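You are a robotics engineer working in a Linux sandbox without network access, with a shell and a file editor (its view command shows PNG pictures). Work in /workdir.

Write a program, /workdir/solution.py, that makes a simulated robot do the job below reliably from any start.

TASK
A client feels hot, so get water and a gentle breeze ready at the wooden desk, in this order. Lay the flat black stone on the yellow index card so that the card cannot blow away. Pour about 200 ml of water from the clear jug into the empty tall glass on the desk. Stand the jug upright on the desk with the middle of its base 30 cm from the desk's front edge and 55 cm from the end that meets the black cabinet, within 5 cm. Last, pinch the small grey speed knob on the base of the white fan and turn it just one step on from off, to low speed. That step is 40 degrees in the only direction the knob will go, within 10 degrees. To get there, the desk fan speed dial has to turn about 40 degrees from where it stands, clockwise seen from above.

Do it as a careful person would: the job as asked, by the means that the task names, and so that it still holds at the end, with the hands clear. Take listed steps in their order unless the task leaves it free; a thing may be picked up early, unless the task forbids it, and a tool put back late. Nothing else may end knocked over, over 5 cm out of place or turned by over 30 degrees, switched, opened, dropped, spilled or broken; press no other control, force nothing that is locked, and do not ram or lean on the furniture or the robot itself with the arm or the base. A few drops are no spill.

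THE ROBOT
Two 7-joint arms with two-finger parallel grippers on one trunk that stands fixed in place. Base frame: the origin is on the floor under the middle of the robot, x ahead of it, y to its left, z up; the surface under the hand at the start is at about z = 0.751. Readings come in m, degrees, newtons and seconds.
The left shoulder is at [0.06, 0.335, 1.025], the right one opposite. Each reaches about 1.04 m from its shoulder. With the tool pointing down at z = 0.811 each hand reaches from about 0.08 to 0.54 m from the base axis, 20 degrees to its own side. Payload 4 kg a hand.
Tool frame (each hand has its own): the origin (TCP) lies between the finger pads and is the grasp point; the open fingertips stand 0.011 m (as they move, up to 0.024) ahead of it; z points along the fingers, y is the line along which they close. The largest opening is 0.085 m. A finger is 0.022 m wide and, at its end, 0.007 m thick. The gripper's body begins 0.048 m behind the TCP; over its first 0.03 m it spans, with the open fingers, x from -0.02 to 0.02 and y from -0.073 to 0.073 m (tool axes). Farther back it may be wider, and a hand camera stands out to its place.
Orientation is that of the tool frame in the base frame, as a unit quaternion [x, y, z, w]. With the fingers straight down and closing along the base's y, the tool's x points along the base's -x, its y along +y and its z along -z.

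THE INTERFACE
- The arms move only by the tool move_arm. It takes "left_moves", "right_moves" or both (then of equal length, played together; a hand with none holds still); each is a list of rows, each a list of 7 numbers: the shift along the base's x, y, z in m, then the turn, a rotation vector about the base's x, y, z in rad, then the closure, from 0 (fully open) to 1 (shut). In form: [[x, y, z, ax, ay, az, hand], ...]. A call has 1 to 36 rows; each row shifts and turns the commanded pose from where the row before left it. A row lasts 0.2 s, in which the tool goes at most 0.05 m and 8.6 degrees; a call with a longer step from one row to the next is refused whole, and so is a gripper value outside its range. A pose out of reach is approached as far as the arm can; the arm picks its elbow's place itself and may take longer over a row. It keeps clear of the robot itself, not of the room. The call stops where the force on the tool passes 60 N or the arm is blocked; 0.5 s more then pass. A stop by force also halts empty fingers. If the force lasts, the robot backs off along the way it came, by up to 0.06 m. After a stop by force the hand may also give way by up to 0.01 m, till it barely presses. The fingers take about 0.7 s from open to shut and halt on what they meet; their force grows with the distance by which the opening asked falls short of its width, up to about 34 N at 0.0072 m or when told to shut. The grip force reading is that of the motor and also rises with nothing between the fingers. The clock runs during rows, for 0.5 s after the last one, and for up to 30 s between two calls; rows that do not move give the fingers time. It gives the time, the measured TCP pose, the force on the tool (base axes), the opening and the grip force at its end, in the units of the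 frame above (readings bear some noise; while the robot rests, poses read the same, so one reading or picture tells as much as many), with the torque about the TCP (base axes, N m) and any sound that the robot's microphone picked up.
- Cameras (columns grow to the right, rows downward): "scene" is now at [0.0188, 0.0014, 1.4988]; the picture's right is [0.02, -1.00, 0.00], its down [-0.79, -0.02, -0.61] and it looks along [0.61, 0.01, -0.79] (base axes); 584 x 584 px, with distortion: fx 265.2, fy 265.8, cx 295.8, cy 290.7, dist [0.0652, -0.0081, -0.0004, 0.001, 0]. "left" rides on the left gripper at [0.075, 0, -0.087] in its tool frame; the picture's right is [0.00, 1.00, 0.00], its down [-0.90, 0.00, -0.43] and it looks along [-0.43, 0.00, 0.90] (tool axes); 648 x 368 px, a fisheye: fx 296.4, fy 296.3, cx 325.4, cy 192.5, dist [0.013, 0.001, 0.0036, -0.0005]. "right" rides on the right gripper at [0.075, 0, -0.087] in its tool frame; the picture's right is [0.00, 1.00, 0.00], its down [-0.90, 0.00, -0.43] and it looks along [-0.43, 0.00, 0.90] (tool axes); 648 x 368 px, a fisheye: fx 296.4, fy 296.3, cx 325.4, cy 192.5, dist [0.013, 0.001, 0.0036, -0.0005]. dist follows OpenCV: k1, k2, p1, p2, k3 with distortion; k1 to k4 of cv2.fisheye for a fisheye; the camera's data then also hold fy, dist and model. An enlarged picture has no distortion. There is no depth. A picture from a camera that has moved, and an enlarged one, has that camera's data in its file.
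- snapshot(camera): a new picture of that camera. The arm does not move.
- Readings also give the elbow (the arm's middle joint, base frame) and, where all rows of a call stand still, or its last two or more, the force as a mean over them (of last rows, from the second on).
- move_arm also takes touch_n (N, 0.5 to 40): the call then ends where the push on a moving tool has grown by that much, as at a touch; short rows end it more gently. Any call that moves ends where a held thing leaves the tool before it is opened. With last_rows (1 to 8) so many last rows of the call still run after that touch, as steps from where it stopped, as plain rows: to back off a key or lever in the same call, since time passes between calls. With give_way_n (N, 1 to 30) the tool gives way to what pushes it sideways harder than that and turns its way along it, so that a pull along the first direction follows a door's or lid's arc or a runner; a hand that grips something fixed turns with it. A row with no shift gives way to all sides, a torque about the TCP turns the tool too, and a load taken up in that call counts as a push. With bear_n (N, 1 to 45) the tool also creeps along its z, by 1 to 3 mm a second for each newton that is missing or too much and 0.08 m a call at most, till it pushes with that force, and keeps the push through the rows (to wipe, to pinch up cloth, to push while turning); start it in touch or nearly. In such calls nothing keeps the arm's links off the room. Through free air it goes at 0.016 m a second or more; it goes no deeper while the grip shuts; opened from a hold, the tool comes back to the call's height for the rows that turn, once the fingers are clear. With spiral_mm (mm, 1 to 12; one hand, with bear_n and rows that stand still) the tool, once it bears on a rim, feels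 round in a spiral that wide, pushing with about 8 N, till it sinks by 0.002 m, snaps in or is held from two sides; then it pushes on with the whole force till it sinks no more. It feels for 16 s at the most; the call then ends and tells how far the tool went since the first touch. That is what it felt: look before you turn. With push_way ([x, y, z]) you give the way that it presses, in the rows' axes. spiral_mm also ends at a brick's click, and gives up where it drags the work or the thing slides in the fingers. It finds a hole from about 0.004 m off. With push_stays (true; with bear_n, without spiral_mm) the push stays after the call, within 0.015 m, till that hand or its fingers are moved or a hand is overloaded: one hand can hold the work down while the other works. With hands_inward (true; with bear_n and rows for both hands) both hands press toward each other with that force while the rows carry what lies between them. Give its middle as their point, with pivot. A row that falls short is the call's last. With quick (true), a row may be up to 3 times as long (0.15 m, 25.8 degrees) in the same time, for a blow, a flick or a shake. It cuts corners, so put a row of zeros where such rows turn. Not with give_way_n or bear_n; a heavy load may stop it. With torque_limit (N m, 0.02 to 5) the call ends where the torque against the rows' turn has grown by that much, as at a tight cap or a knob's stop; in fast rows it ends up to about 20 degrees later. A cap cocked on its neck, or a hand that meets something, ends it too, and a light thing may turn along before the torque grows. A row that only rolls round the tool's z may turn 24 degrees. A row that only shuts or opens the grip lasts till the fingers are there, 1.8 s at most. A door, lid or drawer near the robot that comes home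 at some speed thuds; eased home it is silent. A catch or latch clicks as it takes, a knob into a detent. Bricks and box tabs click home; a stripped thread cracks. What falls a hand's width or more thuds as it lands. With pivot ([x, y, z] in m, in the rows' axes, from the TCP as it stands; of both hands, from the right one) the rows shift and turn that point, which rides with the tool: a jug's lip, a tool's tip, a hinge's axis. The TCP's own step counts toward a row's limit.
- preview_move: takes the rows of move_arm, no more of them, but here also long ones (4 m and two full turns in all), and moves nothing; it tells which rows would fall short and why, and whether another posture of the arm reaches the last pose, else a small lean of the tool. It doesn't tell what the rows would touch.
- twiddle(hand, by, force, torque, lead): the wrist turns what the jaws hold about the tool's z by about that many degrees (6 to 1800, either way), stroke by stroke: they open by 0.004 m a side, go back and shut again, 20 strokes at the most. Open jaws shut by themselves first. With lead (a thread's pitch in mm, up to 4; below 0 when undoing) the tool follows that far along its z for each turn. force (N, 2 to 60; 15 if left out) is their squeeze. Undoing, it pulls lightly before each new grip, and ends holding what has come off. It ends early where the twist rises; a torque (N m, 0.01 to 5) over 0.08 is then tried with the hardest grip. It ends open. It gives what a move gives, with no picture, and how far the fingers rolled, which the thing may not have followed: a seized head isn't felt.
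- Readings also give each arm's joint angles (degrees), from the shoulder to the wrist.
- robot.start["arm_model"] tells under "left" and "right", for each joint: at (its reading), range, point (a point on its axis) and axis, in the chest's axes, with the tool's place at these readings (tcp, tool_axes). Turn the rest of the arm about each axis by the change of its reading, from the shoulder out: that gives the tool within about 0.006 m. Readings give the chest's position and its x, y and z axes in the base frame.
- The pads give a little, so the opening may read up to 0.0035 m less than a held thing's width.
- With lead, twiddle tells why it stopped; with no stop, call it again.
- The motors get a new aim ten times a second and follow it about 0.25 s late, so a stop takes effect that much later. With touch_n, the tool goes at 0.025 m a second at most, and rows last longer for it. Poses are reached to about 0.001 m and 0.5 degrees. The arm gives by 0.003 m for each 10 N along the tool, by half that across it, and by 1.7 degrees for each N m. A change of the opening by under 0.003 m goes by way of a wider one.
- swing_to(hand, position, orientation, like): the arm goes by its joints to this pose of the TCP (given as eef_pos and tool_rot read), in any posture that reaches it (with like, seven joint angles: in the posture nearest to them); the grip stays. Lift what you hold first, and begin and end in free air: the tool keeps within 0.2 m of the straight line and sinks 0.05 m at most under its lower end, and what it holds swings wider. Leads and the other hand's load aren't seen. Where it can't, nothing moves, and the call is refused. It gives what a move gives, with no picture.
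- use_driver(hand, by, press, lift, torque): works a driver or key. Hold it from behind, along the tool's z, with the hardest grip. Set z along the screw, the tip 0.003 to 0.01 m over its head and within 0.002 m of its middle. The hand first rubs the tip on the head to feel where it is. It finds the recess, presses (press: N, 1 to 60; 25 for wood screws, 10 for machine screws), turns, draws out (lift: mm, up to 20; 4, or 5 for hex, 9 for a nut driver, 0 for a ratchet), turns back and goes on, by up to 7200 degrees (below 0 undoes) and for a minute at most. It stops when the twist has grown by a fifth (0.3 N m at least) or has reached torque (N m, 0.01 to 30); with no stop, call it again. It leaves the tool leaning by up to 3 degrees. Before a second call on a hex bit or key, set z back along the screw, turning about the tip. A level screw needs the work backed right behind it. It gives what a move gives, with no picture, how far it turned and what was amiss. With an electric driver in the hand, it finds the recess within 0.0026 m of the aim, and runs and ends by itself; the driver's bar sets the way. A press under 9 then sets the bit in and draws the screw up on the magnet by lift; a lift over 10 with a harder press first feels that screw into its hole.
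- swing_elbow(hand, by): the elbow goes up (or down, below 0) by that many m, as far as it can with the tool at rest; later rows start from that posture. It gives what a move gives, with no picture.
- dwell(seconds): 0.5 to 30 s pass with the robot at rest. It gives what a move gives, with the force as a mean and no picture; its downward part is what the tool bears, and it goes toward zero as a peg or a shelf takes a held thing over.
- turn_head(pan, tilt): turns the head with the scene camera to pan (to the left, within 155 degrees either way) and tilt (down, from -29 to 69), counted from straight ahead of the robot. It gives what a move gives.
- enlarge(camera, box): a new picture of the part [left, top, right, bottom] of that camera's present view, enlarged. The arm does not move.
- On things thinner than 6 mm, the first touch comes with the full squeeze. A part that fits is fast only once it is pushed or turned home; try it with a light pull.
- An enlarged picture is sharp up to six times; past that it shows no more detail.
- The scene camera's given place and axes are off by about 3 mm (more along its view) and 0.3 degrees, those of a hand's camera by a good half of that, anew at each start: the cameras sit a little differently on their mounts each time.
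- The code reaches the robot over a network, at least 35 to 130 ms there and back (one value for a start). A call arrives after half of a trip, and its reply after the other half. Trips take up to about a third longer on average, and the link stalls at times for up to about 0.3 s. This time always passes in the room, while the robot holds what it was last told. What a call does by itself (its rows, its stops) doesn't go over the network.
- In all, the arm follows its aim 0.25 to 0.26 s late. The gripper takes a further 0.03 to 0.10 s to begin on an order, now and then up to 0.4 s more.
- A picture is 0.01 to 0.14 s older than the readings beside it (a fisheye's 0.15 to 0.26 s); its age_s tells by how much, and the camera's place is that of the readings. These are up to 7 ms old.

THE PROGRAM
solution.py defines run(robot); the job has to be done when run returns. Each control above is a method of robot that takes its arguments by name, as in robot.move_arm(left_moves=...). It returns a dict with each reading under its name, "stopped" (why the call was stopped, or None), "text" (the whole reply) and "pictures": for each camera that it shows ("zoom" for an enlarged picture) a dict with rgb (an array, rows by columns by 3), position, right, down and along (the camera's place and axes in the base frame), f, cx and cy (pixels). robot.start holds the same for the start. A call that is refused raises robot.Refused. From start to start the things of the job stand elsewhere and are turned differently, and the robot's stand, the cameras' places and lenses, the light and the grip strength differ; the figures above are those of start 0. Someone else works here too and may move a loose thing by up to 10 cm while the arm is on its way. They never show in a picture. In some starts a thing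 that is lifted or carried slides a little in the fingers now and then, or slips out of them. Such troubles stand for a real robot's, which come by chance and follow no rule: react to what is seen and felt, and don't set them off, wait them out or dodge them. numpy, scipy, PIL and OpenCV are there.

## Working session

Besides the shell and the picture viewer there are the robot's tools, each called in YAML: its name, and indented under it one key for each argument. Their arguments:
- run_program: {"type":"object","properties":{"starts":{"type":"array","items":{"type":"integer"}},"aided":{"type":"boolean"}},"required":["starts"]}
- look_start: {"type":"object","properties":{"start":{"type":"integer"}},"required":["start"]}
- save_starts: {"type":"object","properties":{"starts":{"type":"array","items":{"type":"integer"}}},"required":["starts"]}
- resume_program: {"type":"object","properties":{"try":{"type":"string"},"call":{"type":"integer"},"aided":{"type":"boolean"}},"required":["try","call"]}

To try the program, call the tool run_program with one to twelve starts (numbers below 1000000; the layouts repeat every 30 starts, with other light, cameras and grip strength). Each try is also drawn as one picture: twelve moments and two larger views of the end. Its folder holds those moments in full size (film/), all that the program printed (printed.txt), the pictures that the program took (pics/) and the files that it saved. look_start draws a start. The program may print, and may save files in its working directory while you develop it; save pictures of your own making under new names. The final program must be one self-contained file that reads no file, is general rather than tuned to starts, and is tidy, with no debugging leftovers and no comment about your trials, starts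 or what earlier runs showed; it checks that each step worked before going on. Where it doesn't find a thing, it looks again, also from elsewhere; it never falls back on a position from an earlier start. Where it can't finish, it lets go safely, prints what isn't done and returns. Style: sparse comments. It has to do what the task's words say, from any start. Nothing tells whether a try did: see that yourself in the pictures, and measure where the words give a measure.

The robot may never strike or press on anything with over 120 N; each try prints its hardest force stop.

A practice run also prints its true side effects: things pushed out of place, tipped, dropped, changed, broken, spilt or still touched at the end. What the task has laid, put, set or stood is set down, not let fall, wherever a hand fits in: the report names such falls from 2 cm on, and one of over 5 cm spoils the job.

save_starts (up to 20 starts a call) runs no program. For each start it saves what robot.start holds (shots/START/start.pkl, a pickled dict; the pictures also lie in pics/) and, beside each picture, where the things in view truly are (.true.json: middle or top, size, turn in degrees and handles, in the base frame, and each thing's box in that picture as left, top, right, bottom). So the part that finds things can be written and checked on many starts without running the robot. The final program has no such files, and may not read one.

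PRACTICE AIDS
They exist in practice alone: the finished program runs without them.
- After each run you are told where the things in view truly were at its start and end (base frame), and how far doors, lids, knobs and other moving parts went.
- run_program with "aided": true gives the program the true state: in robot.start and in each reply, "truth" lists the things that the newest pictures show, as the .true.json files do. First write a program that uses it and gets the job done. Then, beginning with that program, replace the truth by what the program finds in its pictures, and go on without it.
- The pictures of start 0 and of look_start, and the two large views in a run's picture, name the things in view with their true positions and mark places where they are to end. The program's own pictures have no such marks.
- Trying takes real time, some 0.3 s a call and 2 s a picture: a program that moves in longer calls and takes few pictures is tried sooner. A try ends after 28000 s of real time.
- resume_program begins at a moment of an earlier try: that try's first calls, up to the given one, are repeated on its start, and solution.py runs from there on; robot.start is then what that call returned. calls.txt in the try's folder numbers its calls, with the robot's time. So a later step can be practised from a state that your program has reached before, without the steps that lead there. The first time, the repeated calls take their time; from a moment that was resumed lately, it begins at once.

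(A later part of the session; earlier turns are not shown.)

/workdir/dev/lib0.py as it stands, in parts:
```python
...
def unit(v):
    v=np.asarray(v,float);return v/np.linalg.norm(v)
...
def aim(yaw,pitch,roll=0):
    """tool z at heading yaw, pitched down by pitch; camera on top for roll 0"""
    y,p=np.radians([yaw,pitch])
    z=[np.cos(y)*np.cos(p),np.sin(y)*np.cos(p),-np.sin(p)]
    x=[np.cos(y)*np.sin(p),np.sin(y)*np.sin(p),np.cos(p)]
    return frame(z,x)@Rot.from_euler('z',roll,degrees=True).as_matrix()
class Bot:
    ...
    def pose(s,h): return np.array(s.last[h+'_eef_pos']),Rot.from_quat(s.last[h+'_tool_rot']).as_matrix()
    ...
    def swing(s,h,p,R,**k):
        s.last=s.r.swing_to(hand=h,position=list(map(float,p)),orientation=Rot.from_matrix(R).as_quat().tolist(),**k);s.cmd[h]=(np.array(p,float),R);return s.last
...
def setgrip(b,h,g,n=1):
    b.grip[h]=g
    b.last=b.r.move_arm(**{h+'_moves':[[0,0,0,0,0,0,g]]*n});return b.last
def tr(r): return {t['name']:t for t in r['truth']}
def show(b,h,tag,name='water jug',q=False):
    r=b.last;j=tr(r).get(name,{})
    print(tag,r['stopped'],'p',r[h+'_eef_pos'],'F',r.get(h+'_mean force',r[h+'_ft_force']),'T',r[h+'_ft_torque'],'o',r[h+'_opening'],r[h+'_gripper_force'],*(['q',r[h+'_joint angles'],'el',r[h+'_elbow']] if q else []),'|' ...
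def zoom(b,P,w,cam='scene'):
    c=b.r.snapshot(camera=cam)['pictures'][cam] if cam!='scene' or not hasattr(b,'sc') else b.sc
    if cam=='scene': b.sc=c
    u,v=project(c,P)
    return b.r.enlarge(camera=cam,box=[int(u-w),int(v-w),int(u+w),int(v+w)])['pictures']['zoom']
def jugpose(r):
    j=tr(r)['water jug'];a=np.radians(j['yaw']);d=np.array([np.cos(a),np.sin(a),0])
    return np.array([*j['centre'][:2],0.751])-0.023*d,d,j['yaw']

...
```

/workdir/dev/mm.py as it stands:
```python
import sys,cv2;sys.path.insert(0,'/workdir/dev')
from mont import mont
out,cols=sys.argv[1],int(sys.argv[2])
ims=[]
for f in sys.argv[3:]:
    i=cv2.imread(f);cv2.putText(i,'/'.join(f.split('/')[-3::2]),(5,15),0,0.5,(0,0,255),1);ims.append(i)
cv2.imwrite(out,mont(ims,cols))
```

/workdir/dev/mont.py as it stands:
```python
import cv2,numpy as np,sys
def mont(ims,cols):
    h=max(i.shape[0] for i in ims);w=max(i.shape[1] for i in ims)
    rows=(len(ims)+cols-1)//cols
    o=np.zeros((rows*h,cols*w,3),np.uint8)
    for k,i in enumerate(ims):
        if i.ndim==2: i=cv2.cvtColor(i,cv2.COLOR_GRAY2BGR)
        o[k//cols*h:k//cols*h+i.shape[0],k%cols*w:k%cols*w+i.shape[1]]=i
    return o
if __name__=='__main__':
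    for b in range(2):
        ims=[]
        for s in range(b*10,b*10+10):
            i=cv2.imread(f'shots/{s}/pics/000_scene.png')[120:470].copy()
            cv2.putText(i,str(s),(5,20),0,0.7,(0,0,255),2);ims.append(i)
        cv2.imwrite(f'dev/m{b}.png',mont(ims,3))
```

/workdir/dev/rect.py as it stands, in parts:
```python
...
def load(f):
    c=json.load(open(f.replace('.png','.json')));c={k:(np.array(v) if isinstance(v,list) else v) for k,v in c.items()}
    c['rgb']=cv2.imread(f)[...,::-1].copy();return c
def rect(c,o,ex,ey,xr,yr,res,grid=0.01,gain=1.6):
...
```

```bash
cd /workdir; R=$(ls -d runs/* | tail -1); cut -c1-330 $R/printed.txt; python3 dev/mm.py dev/a.png 4 $R/pics/*zoom.png $(ls $R/pics/*left.png | tail -2)
```

```text
o None p [0.5, 0.0017, 0.9998] F [-0.3, 0.5, -0.4] T [0.0, -0.02, -0.02] o 0.0853 0.1 q [16.7, 37.8, 17.5, 107.1, -86.6, 80.7, 142.6] el [0.312, 0.2589, 1.3586] | [0.703, 0.048, 0.856] -95.0 0 [[0.696, -0.032, 0.885]] []
o None p [0.5004, 0.0013, 0.9998] F [-0.2, 0.4, -0.7] T [0.01, -0.02, 0.03] o 0.0853 0.0 q [-38.6, 94.5, -87.4, 106.2, 1.5, 22.4, 138.8] el [0.3802, 0.6022, 0.9997] | [0.703, 0.048, 0.856] -95.0 0 [[0.696, -0.032, 0.885]] []
o None p [0.5001, 0.0007, 0.9991] F [0.3, 0.8, -0.4] T [0.01, 0.0, -0.01] o 0.0853 0.0 q [-37.2, 82.6, -74.2, 106.2, -38.3, 28.2, 83.8] el [0.3857, 0.5909, 1.083] | [0.703, 0.048, 0.856] -95.0 0 [[0.696, -0.032, 0.885]] []
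o None p [0.5509, 0.0007, 1.0004] F [-0.4, 1.0, 0.8] T [0.02, 0.03, 0.01] o 0.0122 0.0 q [5.2, 50.1, -74.7, 117.4, -63.0, -82.9, 61.5] el [0.3777, 0.3116, 1.2986] | [0.703, 0.048, 0.856] -95.0 0 [[0.696, -0.032, 0.885]] []
o None p [0.45, -0.3009, 1.1009] F [-0.6, -0.2, 1.0] T [0.01, -0.01, 0.04] o 0.085 0.3 q [142.8, -108.2, -3.5, 111.8, 69.8, 111.8, 175.3] el [0.3812, -0.5654, 0.8928] | [0.703, 0.048, 0.856] -95.0 0 [[0.696, -0.032, 0.885]] []
pre None p [0.6212, -0.0269, 0.8861] F [-0.2, -0.5, 0.2] T [0.01, -0.02, -0.03] o 0.0386 0.1 q [23.5, 69.5, -48.0, 105.9, -41.4, -97.6, 59.0] el [0.4223, 0.1819, 1.1772] | [0.703, 0.048, 0.856] -95.0 0 [[0.696, -0.032, 0.885]] []
at None p [0.7002, -0.0253, 0.8653] F [0.1, -0.2, -0.5] T [-0.01, -0.02, -0.02] o 0.0386 0.1 | [0.703, 0.048, 0.856] -95.0 0 [[0.696, -0.032, 0.885]] []
shut None p [0.6994, -0.0271, 0.8646] F [0.16, -1.8, 0.12] T [0.07, 0.0, -0.03] o 0.0143 29.9 | [0.703, 0.048, 0.856] -95.0 0 [[0.696, -0.032, 0.885]] []
up None p [0.7004, -0.0253, 0.8669] F [1.0, 1.4, -7.1] T [-0.12, 0.02, 0.0] o 0.0143 29.6 | [0.703, 0.05, 0.857] -95.0 1 [[0.696, -0.03, 0.887]] []
up None p [0.7005, -0.0252, 0.8714] F [0.1, 1.2, -11.7] T [-0.68, 0.0, 0.03] o 0.0143 30.1 | [0.703, 0.05, 0.859] -95.0 3 [[0.697, -0.029, 0.891]] []
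up None p [0.6993, -0.027, 0.8818] F [0.1, 1.2, -12.8] T [-0.9, 0.09, 0.04] o 0.0166 29.8 | [0.703, 0.046, 0.864] -95.0 7 [[0.696, -0.03, 0.901]] []
up None p [0.7002, -0.0272, 0.9052] F [0.7, 0.5, -15.1] T [-1.11, 0.09, -0.01] o 0.0215 29.7 | [0.705, 0.042, 0.873] -97.0 17 [[0.698, -0.027, 0.923]] []
dwell None p [0.7004, -0.0273, 0.905] F [0.08, -0.25, -14.35] T [-1.11, 0.06, -0.01] o 0.0215 30.1 | [0.705, 0.042, 0.873] -97.0 17 [[0.698, -0.027, 0.923]] []
dwell None p [0.7004, -0.0272, 0.905] F [0.07, -0.19, -14.38] T [-1.08, 0.03, -0.02] o 0.0215 29.9 | [0.705, 0.042, 0.873] -97.0 17 [[0.698, -0.027, 0.923]] []
down None p [0.699, -0.0279, 0.8772] F [-0.2, -1.4, -6.5] T [-0.54, -0.16, 0.03] o 0.0158 30.1 | [0.709, 0.045, 0.862] -100.0 5 [[0.697, -0.032, 0.897]] []
open None p [0.6971, -0.0287, 0.8712] F [-0.21, -0.61, -1.23] T [0.02, -0.02, 0.03] o 0.0383 0.0 | [0.703, 0.039, 0.856] -100.0 0 [[0.689, -0.04, 0.885]] []
pre None p [0.6253, -0.0376, 0.9095] F [-0.2, 0.1, 0.7] T [0.02, -0.01, -0.01] o 0.0383 0.1 q [18.1, 61.5, -59.4, 96.8, -62.9, -82.3, 80.7] el [0.4122, 0.2251, 1.2299] | [0.703, 0.039, 0.856] -100.0 0 [[0.689, -0.04, 0.885]] []
at None p [0.6926, -0.0343, 0.8666] F [-0.1, 0.1, -0.2] T [0.0, 0.01, 0.01] o 0.0383 0.0 | [0.703, 0.039, 0.856] -100.0 0 [[0.689, -0.04, 0.885]] []
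shut None p [0.6919, -0.0353, 0.8664] F [-0.59, -0.94, -0.31] T [-0.38, -0.15, 0.11] o 0.0143 29.8 | [0.703, 0.039, 0.856] -100.0 0 [[0.689, -0.04, 0.885]] []
up None p [0.6929, -0.0348, 0.8673] F [-0.6, -1.4, -5.1] T [-0.5, 0.09, 0.11] o 0.0143 30.3 | [0.703, 0.04, 0.857] -100.0 0 [[0.69, -0.039, 0.886]] []
up None p [0.6935, -0.0339, 0.8708] F [0.3, 2.4, -12.3] T [-0.83, 0.14, 0.03] o 0.015 29.6 | [0.704, 0.04, 0.858] -100.0 2 [[0.69, -0.038, 0.889]] []
up None p [0.6936, -0.0344, 0.8832] F [0.8, 0.4, -13.5] T [-1.08, 0.15, 0.0] o 0.0172 29.7 | [0.704, 0.038, 0.864] -100.0 6 [[0.691, -0.037, 0.901]] []
up None p [0.6939, -0.0356, 0.9029] F [0.8, -0.6, -15.5] T [-1.23, 0.13, -0.02] o 0.0212 29.9 | [0.701, 0.035, 0.875] -98.0 13 [[0.692, -0.037, 0.92]] []
dwell None p [0.6935, -0.0357, 0.9028] F [-0.07, 0.04, -15.26] T [-1.22, 0.11, -0.01] o 0.0212 29.7 | [0.701, 0.035, 0.875] -98.0 13 [[0.692, -0.037, 0.92]] []
dwell None p [0.6935, -0.0356, 0.9028] F [0.02, -0.02, -15.22] T [-1.21, 0.13, -0.02] o 0.0212 29.7 | [0.7, 0.035, 0.875] -98.0 13 [[0.692, -0.037, 0.92]] []
down None p [0.6934, -0.037, 0.8737] F [-1.5, -2.2, -5.9] T [-0.32, -0.05, 0.02] o 0.0179 27.4 | [0.699, 0.038, 0.859] -96.0 3 [[0.69, -0.041, 0.892]] []
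open None p [0.6939, -0.0373, 0.8752] F [-1.17, -3.01, -2.53] T [-0.05, -0.04, 0.11] o 0.0382 0.0 | [0.697, 0.034, 0.856] -96.0 0 [[0.689, -0.046, 0.885]] []
pre None p [0.6155, -0.0371, 0.9125] F [-0.8, -0.5, 1.4] T [0.03, 0.02, 0.0] o 0.0386 0.0 q [18.8, 67.8, -54.0, 109.9, -37.6, -95.7, 46.2] el [0.428, 0.2119, 1.1874] | [0.697, 0.034, 0.856] -96.0 0 [[0.689, -0.046, 0.885]] []
at None p [0.6921, -0.0458, 0.8903] F [0.8, 0.2, -0.1] T [0.01, -0.03, -0.01] o 0.0387 0.1 | [0.697, 0.034, 0.856] -96.0 0 [[0.689, -0.046, 0.885]] []
shut None p [0.6919, -0.0462, 0.8905] F [0.04, -0.27, 0.19] T [-0.08, 0.03, 0.03] o 0.0148 29.8 | [0.697, 0.034, 0.856] -96.0 0 [[0.688, -0.046, 0.885]] []
up None p [0.6918, -0.0451, 0.8915] F [0.1, 1.2, -9.1] T [-0.33, -0.01, -0.04] o 0.0148 29.2 | [0.697, 0.034, 0.856] -96.0 0 [[0.689, -0.045, 0.886]] []
up None p [0.6919, -0.0458, 0.8959] F [-0.1, 1.0, -10.3] T [-0.73, 0.06, 0.0] o 0.0148 30.0 | [0.697, 0.033, 0.859] -96.0 2 [[0.689, -0.046, 0.89]] []
up None p [0.6923, -0.0457, 0.9059] F [0.2, 0.9, -12.9] T [-0.81, 0.04, -0.02] o 0.0156 30.2 | [0.697, 0.03, 0.864] -96.0 6 [[0.689, -0.047, 0.901]] []
up None p [0.6935, -0.0458, 0.9246] F [0.8, -0.3, -14.5] T [-1.18, 0.02, 0.0] o 0.0215 29.6 | [0.695, 0.023, 0.87] -94.0 12 [[0.69, -0.05, 0.915]] []
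dwell None p [0.6936, -0.0456, 0.9247] F [-0.09, 0.05, -15.21] T [-1.23, 0.03, 0.0] o 0.0215 30.2 | [0.695, 0.023, 0.87] -94.0 12 [[0.691, -0.05, 0.915]] []
dwell None p [0.6936, -0.0456, 0.9247] F [-0.15, -0.02, -15.13] T [-1.18, 0.04, 0.02] o 0.0215 29.8 | [0.695, 0.023, 0.87] -94.0 12 [[0.691, -0.05, 0.915]] []
down None p [0.6917, -0.0471, 0.8972] F [-0.4, -2.1, -5.8] T [-0.45, -0.04, 0.05] o 0.0163 29.3 | [0.697, 0.031, 0.858] -96.0 1 [[0.689, -0.049, 0.888]] []
open None p [0.6916, -0.0471, 0.8978] F [-0.33, -0.46, -1.05] T [0.01, -0.01, 0.0] o 0.039 0.0 | [0.697, 0.029, 0.856] -95.0 0 [[0.689, -0.051, 0.885]] []
```

View /workdir/dev/a.png

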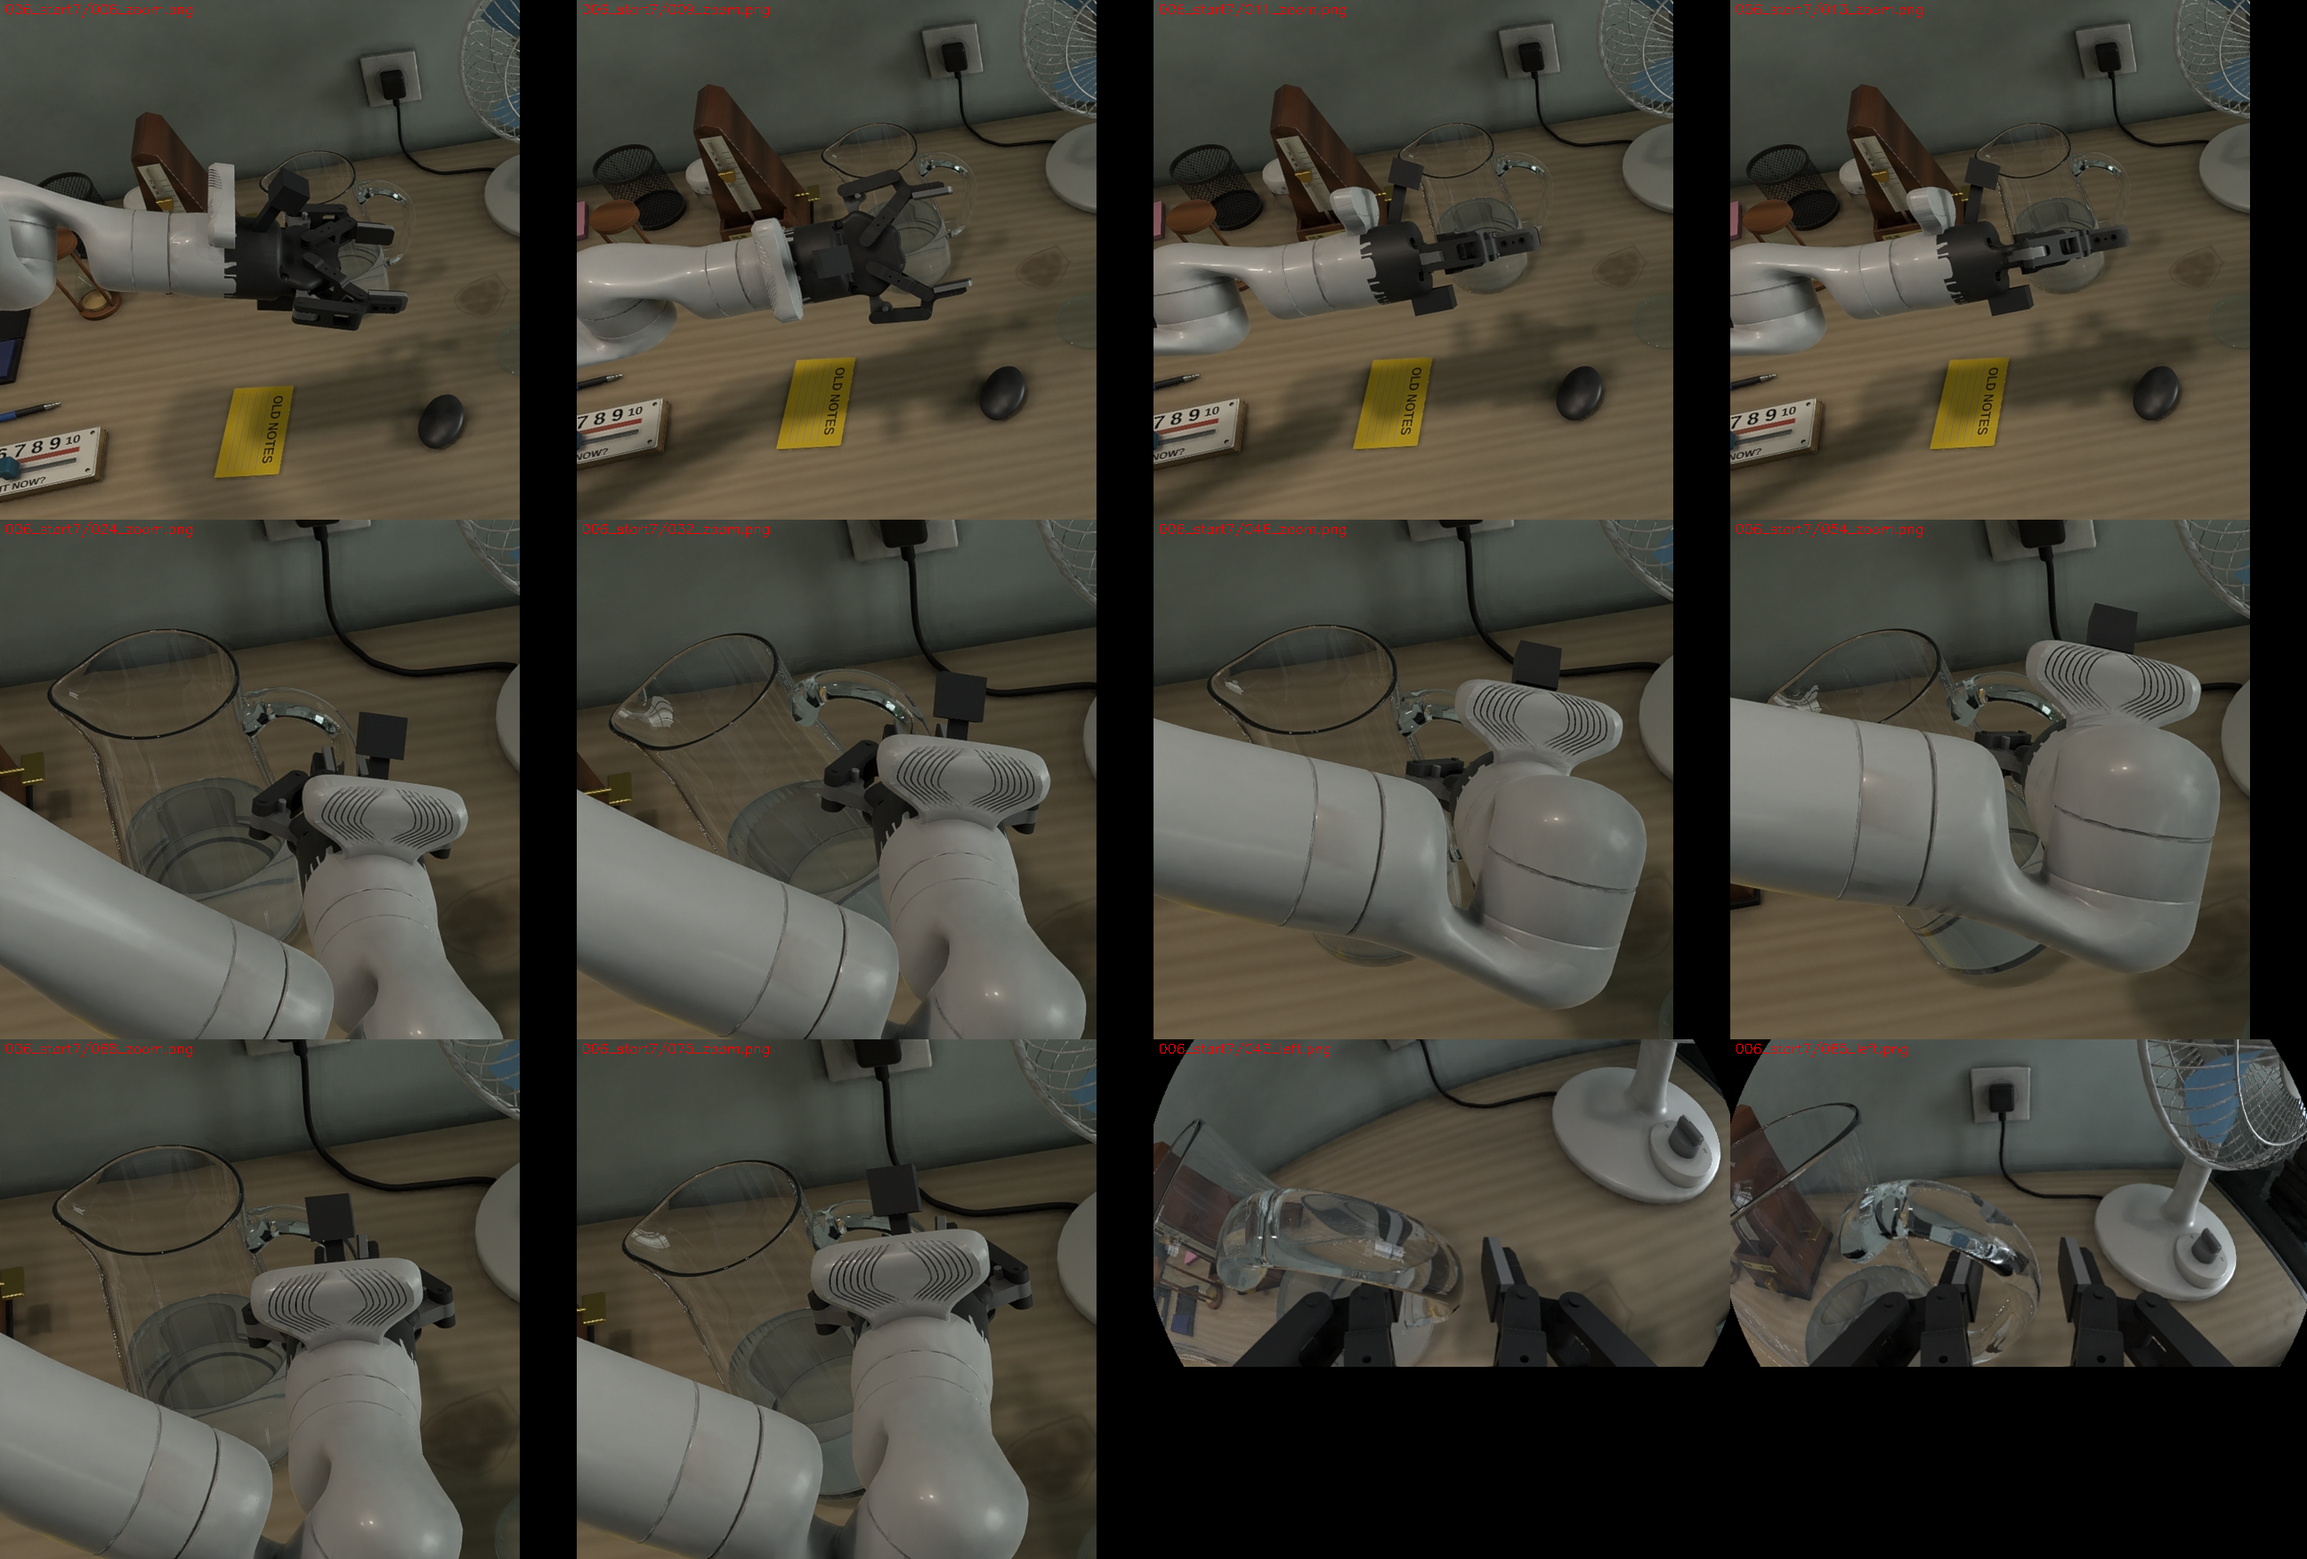

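```bash
cd /workdir; ls -l --time-style=full-iso runs/006_start7/pics/*.png runs/006_start7/film* runs/006_start7/*.* | awk '{print $7,$9}' | sort | head -60; cat > dev/g.py <<'E'
from rect import *
a=load('runs/006_start7/pics/009_zoom.png');b=load('runs/006_start7/pics/011_zoom.png');c=load('runs/006_start7/pics/013_zoom.png')
o=np.array([0.5,0.001,0.9995])
R1=aim(-90,0,45);R2=aim(-90,0,-45)
ims=[rect(a,o,R1[:,2],R1[:,1],(-0.38,0.05),(-0.11,0.11),0.0004),rect(b,o,R2[:,2],R2[:,0],(-0.38,0.05),(-0.11,0.11),0.0004),rect(c,o,R2[:,2],R2[:,0],(-0.38,0.05),(-0.11,0.11),0.0004)]
cv2.imwrite('dev/a.png',mont(ims,1))
E
python3 dev/g.py
```

```text
 
 
 
00:00:00.000000000 00_0s.png
00:00:00.000000000 01_9s.png
00:00:00.000000000 02_23s.png
00:00:00.000000000 03_33s.png
00:00:00.000000000 04_45s.png
00:00:00.000000000 05_61s.png
00:00:00.000000000 06_63s.png
00:00:00.000000000 07_75s.png
00:00:00.000000000 08_91s.png
00:00:00.000000000 09_97s.png
00:00:00.000000000 10_114s.png
00:00:00.000000000 11_130s.png
00:00:00.000000000 runs/006_start7/calls.txt
00:00:00.000000000 runs/006_start7/film.png
00:00:00.000000000 runs/006_start7/film.png
00:00:00.000000000 runs/006_start7/pics/000_left.png
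00:00:00.000000000 runs/006_start7/pics/000_right.png
00:00:00.000000000 runs/006_start7/pics/000_scene.png
00:00:00.000000000 runs/006_start7/pics/005_scene.png
00:00:00.000000000 runs/006_start7/pics/006_zoom.png
00:00:00.000000000 runs/006_start7/pics/009_zoom.png
00:00:00.000000000 runs/006_start7/pics/011_zoom.png
00:00:00.000000000 runs/006_start7/pics/013_zoom.png
00:00:00.000000000 runs/006_start7/pics/017_scene.png
00:00:00.000000000 runs/006_start7/pics/021_left.png
00:00:00.000000000 runs/006_start7/pics/024_zoom.png
00:00:00.000000000 runs/006_start7/pics/032_zoom.png
00:00:00.000000000 runs/006_start7/pics/039_scene.png
00:00:00.000000000 runs/006_start7/pics/043_left.png
00:00:00.000000000 runs/006_start7/pics/046_zoom.png
00:00:00.000000000 runs/006_start7/pics/054_zoom.png
00:00:00.000000000 runs/006_start7/pics/061_scene.png
00:00:00.000000000 runs/006_start7/pics/065_left.png
00:00:00.000000000 runs/006_start7/pics/068_zoom.png
00:00:00.000000000 runs/006_start7/pics/075_zoom.png
23:36:07.157538645 runs/006_start7/solution.py
23:40:57.188963707 runs/006_start7/printed.txt
```

View /workdir/dev/a.png

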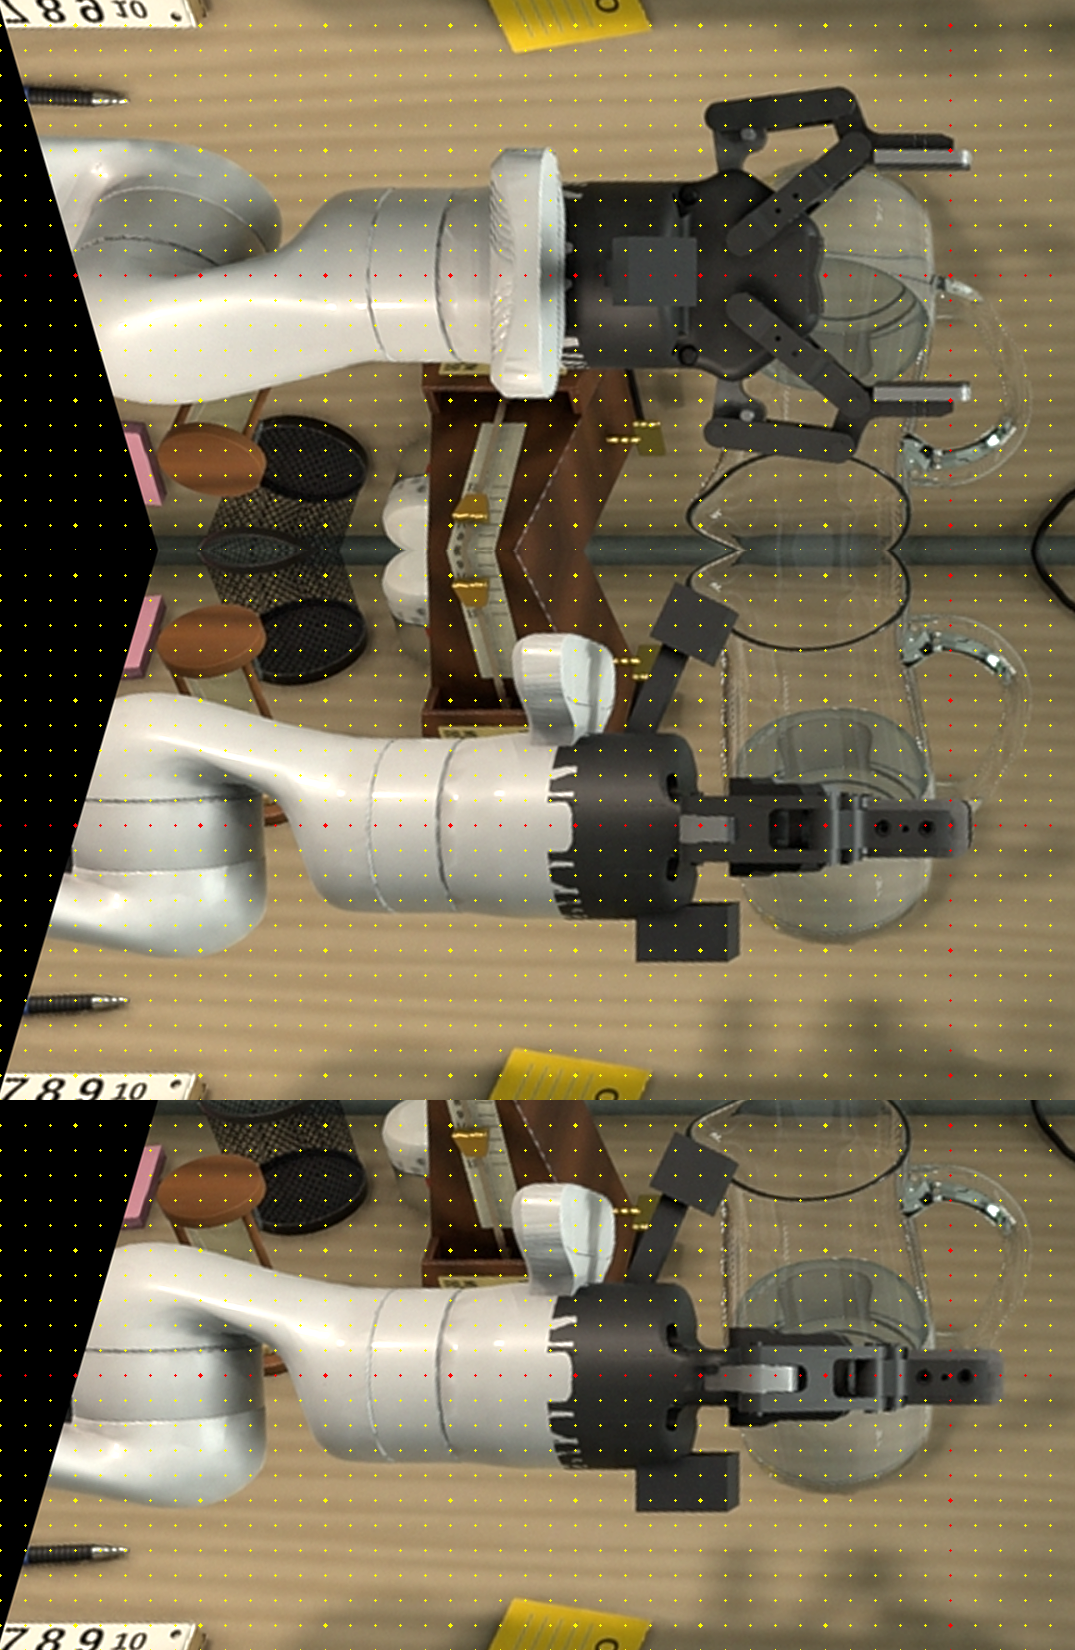

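```bash
cd /workdir; cat > dev/kin.py <<'E'
import sys;sys.path.insert(0,'/workdir/dev')
from lib0 import *
class Chain:
    def __init__(s,start,h):
        m=start['arm_model'][h];o=np.array(start['chest position']);A=np.array(start['chest axes']).T
        s.q0=np.radians(m['at']);s.lim=np.radians(m['range'])
        s.pt=np.array(m['point'])@A.T+o;s.ax=np.array([unit(a) for a in m['axis']])@A.T
        s.tcp=A@m['tcp']+o;s.R=Rot.from_matrix(A@np.array(m['tool_axes']).T).as_matrix()
    def fk(s,q):
        Rs=Rot.from_rotvec(s.ax*(q-s.q0)[:,None]).as_matrix()
        R=np.eye(3);t=np.zeros(3);P=[];W=[]
        for i in range(7):
            P.append(R@s.pt[i]+t);W.append(R@s.ax[i])
            t=t+R@(s.pt[i]-Rs[i]@s.pt[i]);R=R@Rs[i]
        p=R@s.tcp+t;P=np.array(P);W=np.array(W)
        return p,R@s.R,np.vstack([np.cross(W,p-P).T,W.T]),P
    def step(s,q,p,R,it=4,w=np.ones(7),null=None):
        for _ in range(it):
            p0,R0,J,P=s.fk(q)
            e=np.r_[p-p0,Rot.from_matrix(R@R0.T).as_rotvec()]
            Jw=J*w;Ji=Jw.T@np.linalg.inv(J@Jw.T+1e-5*np.eye(6))
            dq=Ji@e
            if null is not None: dq=dq+(np.eye(7)-Ji@J)@null(q,P)
            q=np.clip(q+dq/max(1,np.abs(dq).max()/0.3),s.lim[:,0],s.lim[:,1])
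        p0,R0,J,P=s.fk(q)
        return q,np.linalg.norm(p-p0)+0.2*Rot.from_matrix(R@R0.T).magnitude(),P
    def follow(s,q,p,R,**k):
        p0,R0,_,_=s.fk(q);rv=Rot.from_matrix(R@R0.T).as_rotvec()
        n=int(max(1,np.linalg.norm(p-p0)/0.02,np.linalg.norm(rv)/0.07));worst=0
        for t in np.arange(1,n+1)/n:
            q,e,P=s.step(q,p0+t*(p-p0),Rot.from_rotvec(rv*t).as_matrix()@R0,**k);worst=max(worst,e)
        return q,worst,P
def start(s): return pickle.load(open(f'/workdir/shots/{s}/start.pkl','rb'))
if __name__=='__main__':
    np.set_printoptions(precision=3,suppress=True,linewidth=160)
    st=start(7);c=Chain(st,'left');q=c.q0.copy();print(np.degrees(q))
    q[6]-=np.radians(170)
    obs=[([0.5,0,1.0],aim(-90,20,0),[16.7, 37.8, 17.5, 107.1, -86.6, 80.7, 142.6]),([0.5,0,1.0],aim(-90,0,45),[-38.6, 94.5, -87.4, 106.2, 1.5, 22.4, 138.8]),([0.5,0,1.0],aim(-90,0,-45),[-37.2, 82.6, -74.2, 106.2, -38.3, 28.2, 83.8]),([0.55,0,1.0],aim(-10,30,0),[5.2, 50.1, -74.7, 117.4, -63.0, -82.9, 61.5])]
    for p,R,qq in obs:
        q,e,P=c.follow(q,np.array(p),R);print(np.degrees(q).round(0),round(e,4),P[3],qq,c.fk(np.radians(qq))[0]);q=np.radians(qq)
    st=start(5);c=Chain(st,'left');q,e,P=c.follow(c.q0,np.array([0.35,0.42,1.2]),aim(0,90,180));print(np.degrees(q),e,[-91.1, 17.8, -99.9, 77.7, 18.0, 104.4, 175.5])
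    c=Chain(st,'right');q,e,P=c.follow(c.q0,np.array([0.30,-0.42,1.2]),aim(0,90,180));print(np.degrees(q),e,[-90.3, 32.0, -123.3, 82.9, 28.8, 113.2, 154.7])
E
python3 dev/kin.py; grep -o "^[a-z]* .* p \[[^]]*\]\|q \[[^]]*\] el \[[^]]*\]" runs/005_start0/printed.txt | paste - - | grep -E "^(pre|at|dwell)" | cut -c1-200
```

```text
[  1.67  18.82 -37.15  74.06  11.23  90.72 142.84]
[-35.  66. -75. 105. -15.  26.  93.] 0.0 [0.366 0.558 1.203] [16.7, 37.8, 17.5, 107.1, -86.6, 80.7, 142.6] [0.5   0.001 1.   ]
[  18.   52.   24.  109. -100.  106.  175.] 0.093 [0.38  0.23  1.279] [-38.6, 94.5, -87.4, 106.2, 1.5, 22.4, 138.8] [0.5   0.    0.999]
[-37.  83. -74. 106. -38.  28.  84.] 0.0 [0.386 0.59  1.085] [-37.2, 82.6, -74.2, 106.2, -38.3, 28.2, 83.8] [0.5   0.001 0.999]
[  4.  54. -79. 117. -62. -88.  64.] 0.0 [0.398 0.314 1.276] [5.2, 50.1, -74.7, 117.4, -63.0, -82.9, 61.5] [0.551 0.    1.001]
[-50.3     0.345 -32.766  77.984   0.196 101.724 175.   ] 0.0787994253505941 [-91.1, 17.8, -99.9, 77.7, 18.0, 104.4, 175.5]
[ -5.59   -7.447  12.379  84.952   1.626 102.321 175.   ] 0.08122401115430795 [-90.3, 32.0, -123.3, 82.9, 28.8, 113.2, 154.7]
pre None p [0.6334, 0.0792, 0.9088]	q [53.2, 50.5, 23.5, 126.6, -24.1, -61.8, -15.0] el [0.2621, 0.07, 1.2903]
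at None p [0.7229, 0.0675, 0.8875]	q [46.5, 56.5, 23.8, 110.9, -20.1, -53.9, -13.9] el [0.3069, 0.0788, 1.2558]
dwell None p [0.7206, 0.0658, 0.9255]	q [47.7, 51.1, 24.8, 111.7, -20.5, -49.6, -11.5] el [0.2872, 0.0899, 1.2876]
dwell None p [0.7206, 0.0658, 0.9256]	q [47.7, 51.1, 24.8, 111.7, -20.5, -49.7, -11.5] el [0.2872, 0.0899, 1.2876]
pre None p [0.6485, 0.0769, 0.945]	q [47.8, 31.8, 23.8, 110.4, -39.1, -8.7, 17.4] el [0.2147, 0.1669, 1.3814]
at None p [0.7161, 0.0675, 0.8853]	q [37.9, 43.3, 15.2, 100.0, -34.5, -11.7, 14.5] el [0.2943, 0.1553, 1.3301]
dwell None p [0.715, 0.0644, 0.9262]	q [43.3, 39.8, 23.2, 98.6, -37.2, -4.3, 15.7] el [0.2618, 0.1489, 1.3466]
dwell None p [0.7151, 0.0644, 0.9264]	q [43.4, 39.8, 23.3, 98.5, -37.2, -4.2, 15.7] el [0.2618, 0.1489, 1.3466]
pre None p [0.6286, 0.0763, 0.9027]	q [54.5, 56.2, 23.3, 127.2, -27.1, -71.3, -17.7] el [0.2681, 0.0465, 1.2546]
at None p [0.7159, 0.0637, 0.8862]	q [48.3, 60.3, 24.2, 111.7, -23.5, -62.0, -15.6] el [0.3071, 0.0566, 1.2324]
dwell None p [0.7171, 0.0633, 0.9268]	q [48.8, 54.4, 25.2, 112.7, -22.5, -57.6, -13.2] el [0.2914, 0.0755, 1.2659]
dwell None p [0.717, 0.0633, 0.9269]	q [48.8, 54.4, 25.2, 112.7, -22.5, -57.7, -13.2] el [0.2914, 0.0755, 1.2659]
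pre None p [0.6333, 0.0838, 0.9888]	q [51.9, 25.8, 32.1, 106.8, -19.4, 7.5, 2.6] el [0.1795, 0.1914, 1.4008]
at None p [0.6973, 0.0724, 0.9278]	q [39.9, 36.9, 20.5, 98.8, -20.7, 2.2, 4.4] el [0.2602, 0.1724, 1.3567]
dwell None p [0.6978, 0.0728, 0.9647]	q [42.6, 33.9, 24.7, 96.5, -19.8, 8.3, 3.8] el [0.2406, 0.1735, 1.3746]
dwell None p [0.6978, 0.0728, 0.9647]	q [42.5, 33.9, 24.7, 96.5, -19.8, 8.3, 3.8] el [0.2406, 0.1735, 1.3746]
```

```bash
cd /workdir; cat >> dev/lib0.py <<'E'
import time
class Timed:
    def __init__(s,r):
        s.r=r;s.start=r.start;s.Refused=r.Refused;s.log=[];s.clock=0
    def __getattr__(s,n):
        f=getattr(s.r,n)
        def g(**k):
            t=time.time();o=f(**k)
            c=o.get('clock',s.clock)
            s.log.append((n,k,{a:v for a,v in o.items() if a!='pictures'},time.time()-t,c-s.clock));s.clock=c
            pickle.dump(s.log,open('log.pkl','wb'));return o
        return g
def dirv(a): return np.array([np.cos(np.radians(a)),np.sin(np.radians(a)),0])
def rz(a): return Rot.from_euler('z',a,degrees=True).as_matrix()
UP=np.array([0,0,1.])
E
cat > solution.py <<'E'
import sys,os
sys.path.insert(0,'/workdir/dev')
from lib0 import *
def run(robot):
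    robot=Timed(robot)
    b=Bot(robot);h='left'
    G=np.array(tr(robot.start)['tall glass']['centre']);G[2]=0.909
    b.last=robot.move_arm(left_moves=[[0,0.02,0,0,0,0.26,0]]*12,right_moves=[[0,-0.025,0,0,0,-0.26,0]]*12);b.cmd={k:b.pose(k) for k in b.cmd}
    show(b,h,'park',q=True);show(b,'right','park',q=True)
    b.last=robot.snapshot(camera='scene');b.sc=b.last['pictures']['scene']
    o,d,yaw=jugpose(b.last)
    R=aim(-16,45);p=o+0.0485*dirv(-106)+[0,0,0.21-0.016]
    b.grip[h]=0.62
    b.go(h,[0.65,0.12,1.1],R);show(b,h,'via',q=True)
    b.go(h,p+[0,0,0.06],R);show(b,h,'pre',q=True)
    robot.snapshot(camera=h)
    b.go(h,p,R,v=0.01);show(b,h,'at',q=True)
    robot.snapshot(camera=h)
    setgrip(b,h,1.0);show(b,h,'shut')
    for dz in (0.012,0.03):
        b.go(h,p+[0,0,dz],R,v=0.004);show(b,h,'up')
    S=np.array([0.55,0.047,0.751]);Q=rz(55)
    b.go(h,p+[-0.15,-0.02,0.03],R,v=0.02);show(b,h,'carry',q=True)
    p2=S+Q@(p-o);R2=Q@R
    b.go(h,p2+[0,0,0.03],R2,v=0.02,w=4);show(b,h,'carry',q=True)
    zoom(b,S+[0,0,0.14],60)
    b.go(h,p2+[0,0,0.003],R2,v=0.004);show(b,h,'down')
    setgrip(b,h,0.62);show(b,h,'open')
    b.go(h,p2+[0,0,0.09],R2,v=0.02);show(b,h,'off',q=True)
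    b.last=robot.snapshot(camera='scene')
    o,d,yaw=jugpose(b.last)
    t=np.array([-d[1],d[0],0])
    R=Rot.from_rotvec(t*np.radians(8)).as_matrix()@aim(yaw-90,20);p=o+0.1015*d+[0,0,0.13]-0.002*t
    b.grip[h]=0.55
    b.go(h,p-0.1*R[:,2]+[0,0,0.13],R);show(b,h,'via',q=True)
    b.go(h,p-0.1*R[:,2],R);show(b,h,'pre',q=True)
    robot.snapshot(camera=h)
    b.go(h,p,R,v=0.01);show(b,h,'at')
    setgrip(b,h,1.0);show(b,h,'shut')
    b.go(h,p+[0,0,0.06],R,v=0.006);show(b,h,'up')
    b.last=robot.dwell(seconds=6);show(b,h,'dwell')
    lip=o-0.063*d+[0,0,0.21]
    s=unit(np.r_[(G-o)[:2],0]);Q=rz(np.degrees(np.arctan2(s[1],s[0]))-yaw-180)
    ax=np.cross(UP,s)
    def at(tilt,back,up):
        T=Rot.from_rotvec(ax*np.radians(tilt)).as_matrix()@Q
        return G-back*s+[0,0,up]+T@(p-lip),T@R
    b.go(h,*at(20,0.06,0.09),v=0.015,w=3);show(b,h,'t20',q=True)
    b.go(h,*at(45,0.02,0.05),v=0.015,w=3);show(b,h,'t45',q=True)
    zoom(b,G+[0,0,0.02],70)
    b.last=robot.dwell(seconds=6);show(b,h,'dwell');W0=b.last['left_mean force'][2]
    for tilt in range(52,100,3):
        b.go(h,*at(tilt,0.012,0.035),v=0.01,w=1);show(b,h,f't{tilt}')
        if b.last['stopped']: break
        b.last=robot.dwell(seconds=3);show(b,h,'  dwell');W=b.last['left_mean force'][2]
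        if W-W0>0.3:
            zoom(b,G+[0,0,0.0],60)
            b.last=robot.dwell(seconds=3);show(b,h,'  dwell');W=b.last['left_mean force'][2]
        if W-W0>1.75: break
    show(b,h,'end',q=True);print(tr(b.last)['tall glass'],tr(b.last)['water jug'])
    b.go(h,*at(45,0.02,0.05),v=0.015,w=3);show(b,h,'t45',q=True)
    b.last=robot.dwell(seconds=6);show(b,h,'dwell')
    b.go(h,*at(20,0.06,0.09),v=0.015,w=3);show(b,h,'t20',q=True)
    b.go(h,p+[0,0,0.06],R,v=0.015,w=3);show(b,h,'up')
    for dz in (0.03,0.015,0.005):
        b.go(h,p+[0,0,dz],R,v=0.004);show(b,h,'down')
    setgrip(b,h,0.55);show(b,h,'open')
    b.go(h,p-0.1*R[:,2],R,v=0.02);show(b,h,'off')
    zoom(b,G-[0,0,0.08],45)
    for pan in (60,-60):
        robot.turn_head(pan=pan,tilt=30);robot.snapshot(camera='scene')
E
cat > dev/chk.py <<'E'
from kin import *
np.set_printoptions(precision=3,suppress=True,linewidth=160)
st=start(11);c=Chain(st,'left');q=c.q0.copy()
def go(p,R,tag=''):
    global q
    q,e,P=c.follow(q,np.array(p),R);print(tag,np.degrees(q).round(0),round(e,4),P[3],P[5])
p0=c.tcp
go(p0+[0,0.12,0],rz(89)@c.R);go(p0+[0,0.24,0],rz(178)@c.R)
o=np.array([0.946,0.077,0.751]);R=aim(-16,45);p=o+0.0485*dirv(-106)+[0,0,0.194]
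go([0.65,0.12,1.1],R);go(p+[0,0,0.06],R);go(p,R,'rim')
S=np.array([0.55,0.047,0.751]);Q=rz(55);go(p+[-0.15,-0.02,0.03],R);p2=S+Q@(p-o);go(p2,Q@R,'stage')
o=S;yaw=40;d=dirv(yaw);t=np.array([-d[1],d[0],0])
R=Rot.from_rotvec(t*np.radians(8)).as_matrix()@aim(yaw-90,20);p=o+0.1015*d+[0,0,0.13];print(R)
go(p-0.1*R[:,2]+[0,0,0.13],R);go(p-0.1*R[:,2],R);go(p,R,'handle')
G=np.array([0.431,-0.177,0.909]);lip=o-0.063*d+[0,0,0.21]
s=unit(np.r_[(G-o)[:2],0]);Q=rz(np.degrees(np.arctan2(s[1],s[0]))-yaw-180);ax=np.cross(UP,s)
def at(tilt,back,up):
    T=Rot.from_rotvec(ax*np.radians(tilt)).as_matrix()@Q
    return G-back*s+[0,0,up]+T@(p-lip),T@R
for a in ((20,.06,.09),(45,.02,.05),(70,.012,.035),(90,.012,.035)): go(*at(*a),str(a))
E
python3 dev/chk.py
```

```text
 [ 20.  -1.   4.  80.   0. 100.  76.] 0.0 [0.057 0.337 1.445] [0.354 0.248 1.503]
 [  7.  -2.  14.  82.   1. 101.   9.] 0.0 [0.046 0.337 1.445] [0.354 0.368 1.503]
 [ 24.  16.   3.  95.   7.  25. -10.] 0.0 [0.166 0.289 1.43 ] [0.44  0.181 1.319]
 [20. 69.  1. 11.  2. 55. -4.] 0.0 [0.433 0.201 1.172] [0.722 0.091 1.224]
rim [20. 68.  1. 25.  3. 42. -5.] 0.0 [0.429 0.202 1.182] [0.722 0.091 1.164]
 [ 31.  44.   8.  72.   6.  20. -16.] 0.0 [0.312 0.184 1.329] [0.572 0.071 1.194]
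stage [ 79.  55.  56.  75.   1.  58. -82.] 0.0 [ 0.134 -0.012  1.259] [ 0.411 -0.128  1.164]
[[ 0.32  -0.759  0.568]
 [-0.178 -0.637 -0.75 ]
 [ 0.931  0.139 -0.339]]
 [ 23.  31.  53. 123.  79. -87. -49.] 0.0 [0.268 0.249 1.381] [0.396 0.42  1.15 ]
 [ 16.  52.  44. 127.  68. -97. -31.] 0.0 [0.383 0.246 1.282] [0.396 0.42  1.02 ]
handle [ 24.  57.  38. 118.  54. -89. -37.] 0.0 [0.386 0.191 1.252] [0.452 0.345 0.986]
(20, 0.06, 0.09) [ 73.  37.  48. 138.   2. -54. -16.] 0.0 [0.14  0.086 1.358] [0.277 0.154 1.084]
(45, 0.02, 0.05) [100.  43.  66. 132. -16. -35.   7.] 0.0 [0.016 0.04  1.326] [0.235 0.074 1.103]
(70, 0.012, 0.035) [117.  59.  85. 124. -21. -16.  22.] 0.0 [-0.094  0.002  1.239] [0.198 0.004 1.121]
(90, 0.012, 0.035) [122.  71.  94. 116. -19.  -3.  30.] 0.0 [-0.143 -0.016  1.153] [ 0.168 -0.052  1.123]
```

```bash
cd /workdir; python3 - <<'E'
s=open('dev/chk.py').read()
s=s.replace("go(p-0.1*R[:,2]+[0,0,0.13],R);","""q=np.radians([-30,60,-70,120,-30,-30,60]);q,e,P=c.step(q,p-0.1*R[:,2]+[0,0,0.13],R,it=30);print(np.degrees(q).round(0),e,P[3]);""")
s=s.replace("s=unit(np.r_[(G-o)[:2],0])","s=dirv(-150)")
open('dev/chk.py','w').write(s)
E
python3 dev/chk.py | tail -8
```

```text
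 [ 0.931  0.139 -0.339]]
[-63.  59. -85. 120. -14.   2.  70.] 7.628267251325282e-16 [0.21  0.653 1.248]
 [-59.  78. -74. 124.  -4. -10.  80.] 0.0 [0.263 0.686 1.119] [0.395 0.42  1.019]
handle [-44.  83. -72. 116.  -3. -17.  80.] 0.0 [0.353 0.626 1.083] [0.452 0.345 0.986]
(20, 0.06, 0.09) [-20.  64. -69. 106.  -9. -20.  83.] 0.0 [0.412 0.465 1.212] [0.476 0.185 1.083]
(45, 0.02, 0.05) [-10.  53. -63. 115.  -9. -40.  90.] 0.0 [0.384 0.396 1.284] [0.398 0.14  1.103]
(70, 0.012, 0.035) [  3.  42. -54. 121. -13. -55. 103.] 0.0 [0.336 0.323 1.343] [0.329 0.1   1.121]
(90, 0.012, 0.035) [ 16.  37. -48. 124. -19. -67. 117.] 0.0 [0.299 0.268 1.365] [0.275 0.069 1.123]
```

```bash
cd /workdir; python3 - <<'E'
s=open('solution.py').read()
s=s.replace("b.go(h,p-0.1*R[:,2]+[0,0,0.13],R);show(b,h,'via',q=True)","b.go(h,[0.5,0.25,1.12],R2);show(b,h,'via0',q=True);b.swing(h,p-0.1*R[:,2]+[0,0,0.13],R,like=[-55,50,-78,120,-14,2,70]);show(b,h,'via',q=True)")
s=s.replace("s=unit(np.r_[(G-o)[:2],0])","s=dirv(-145)")
open('solution.py','w').write(s)
E
```

```text
(no output)
```

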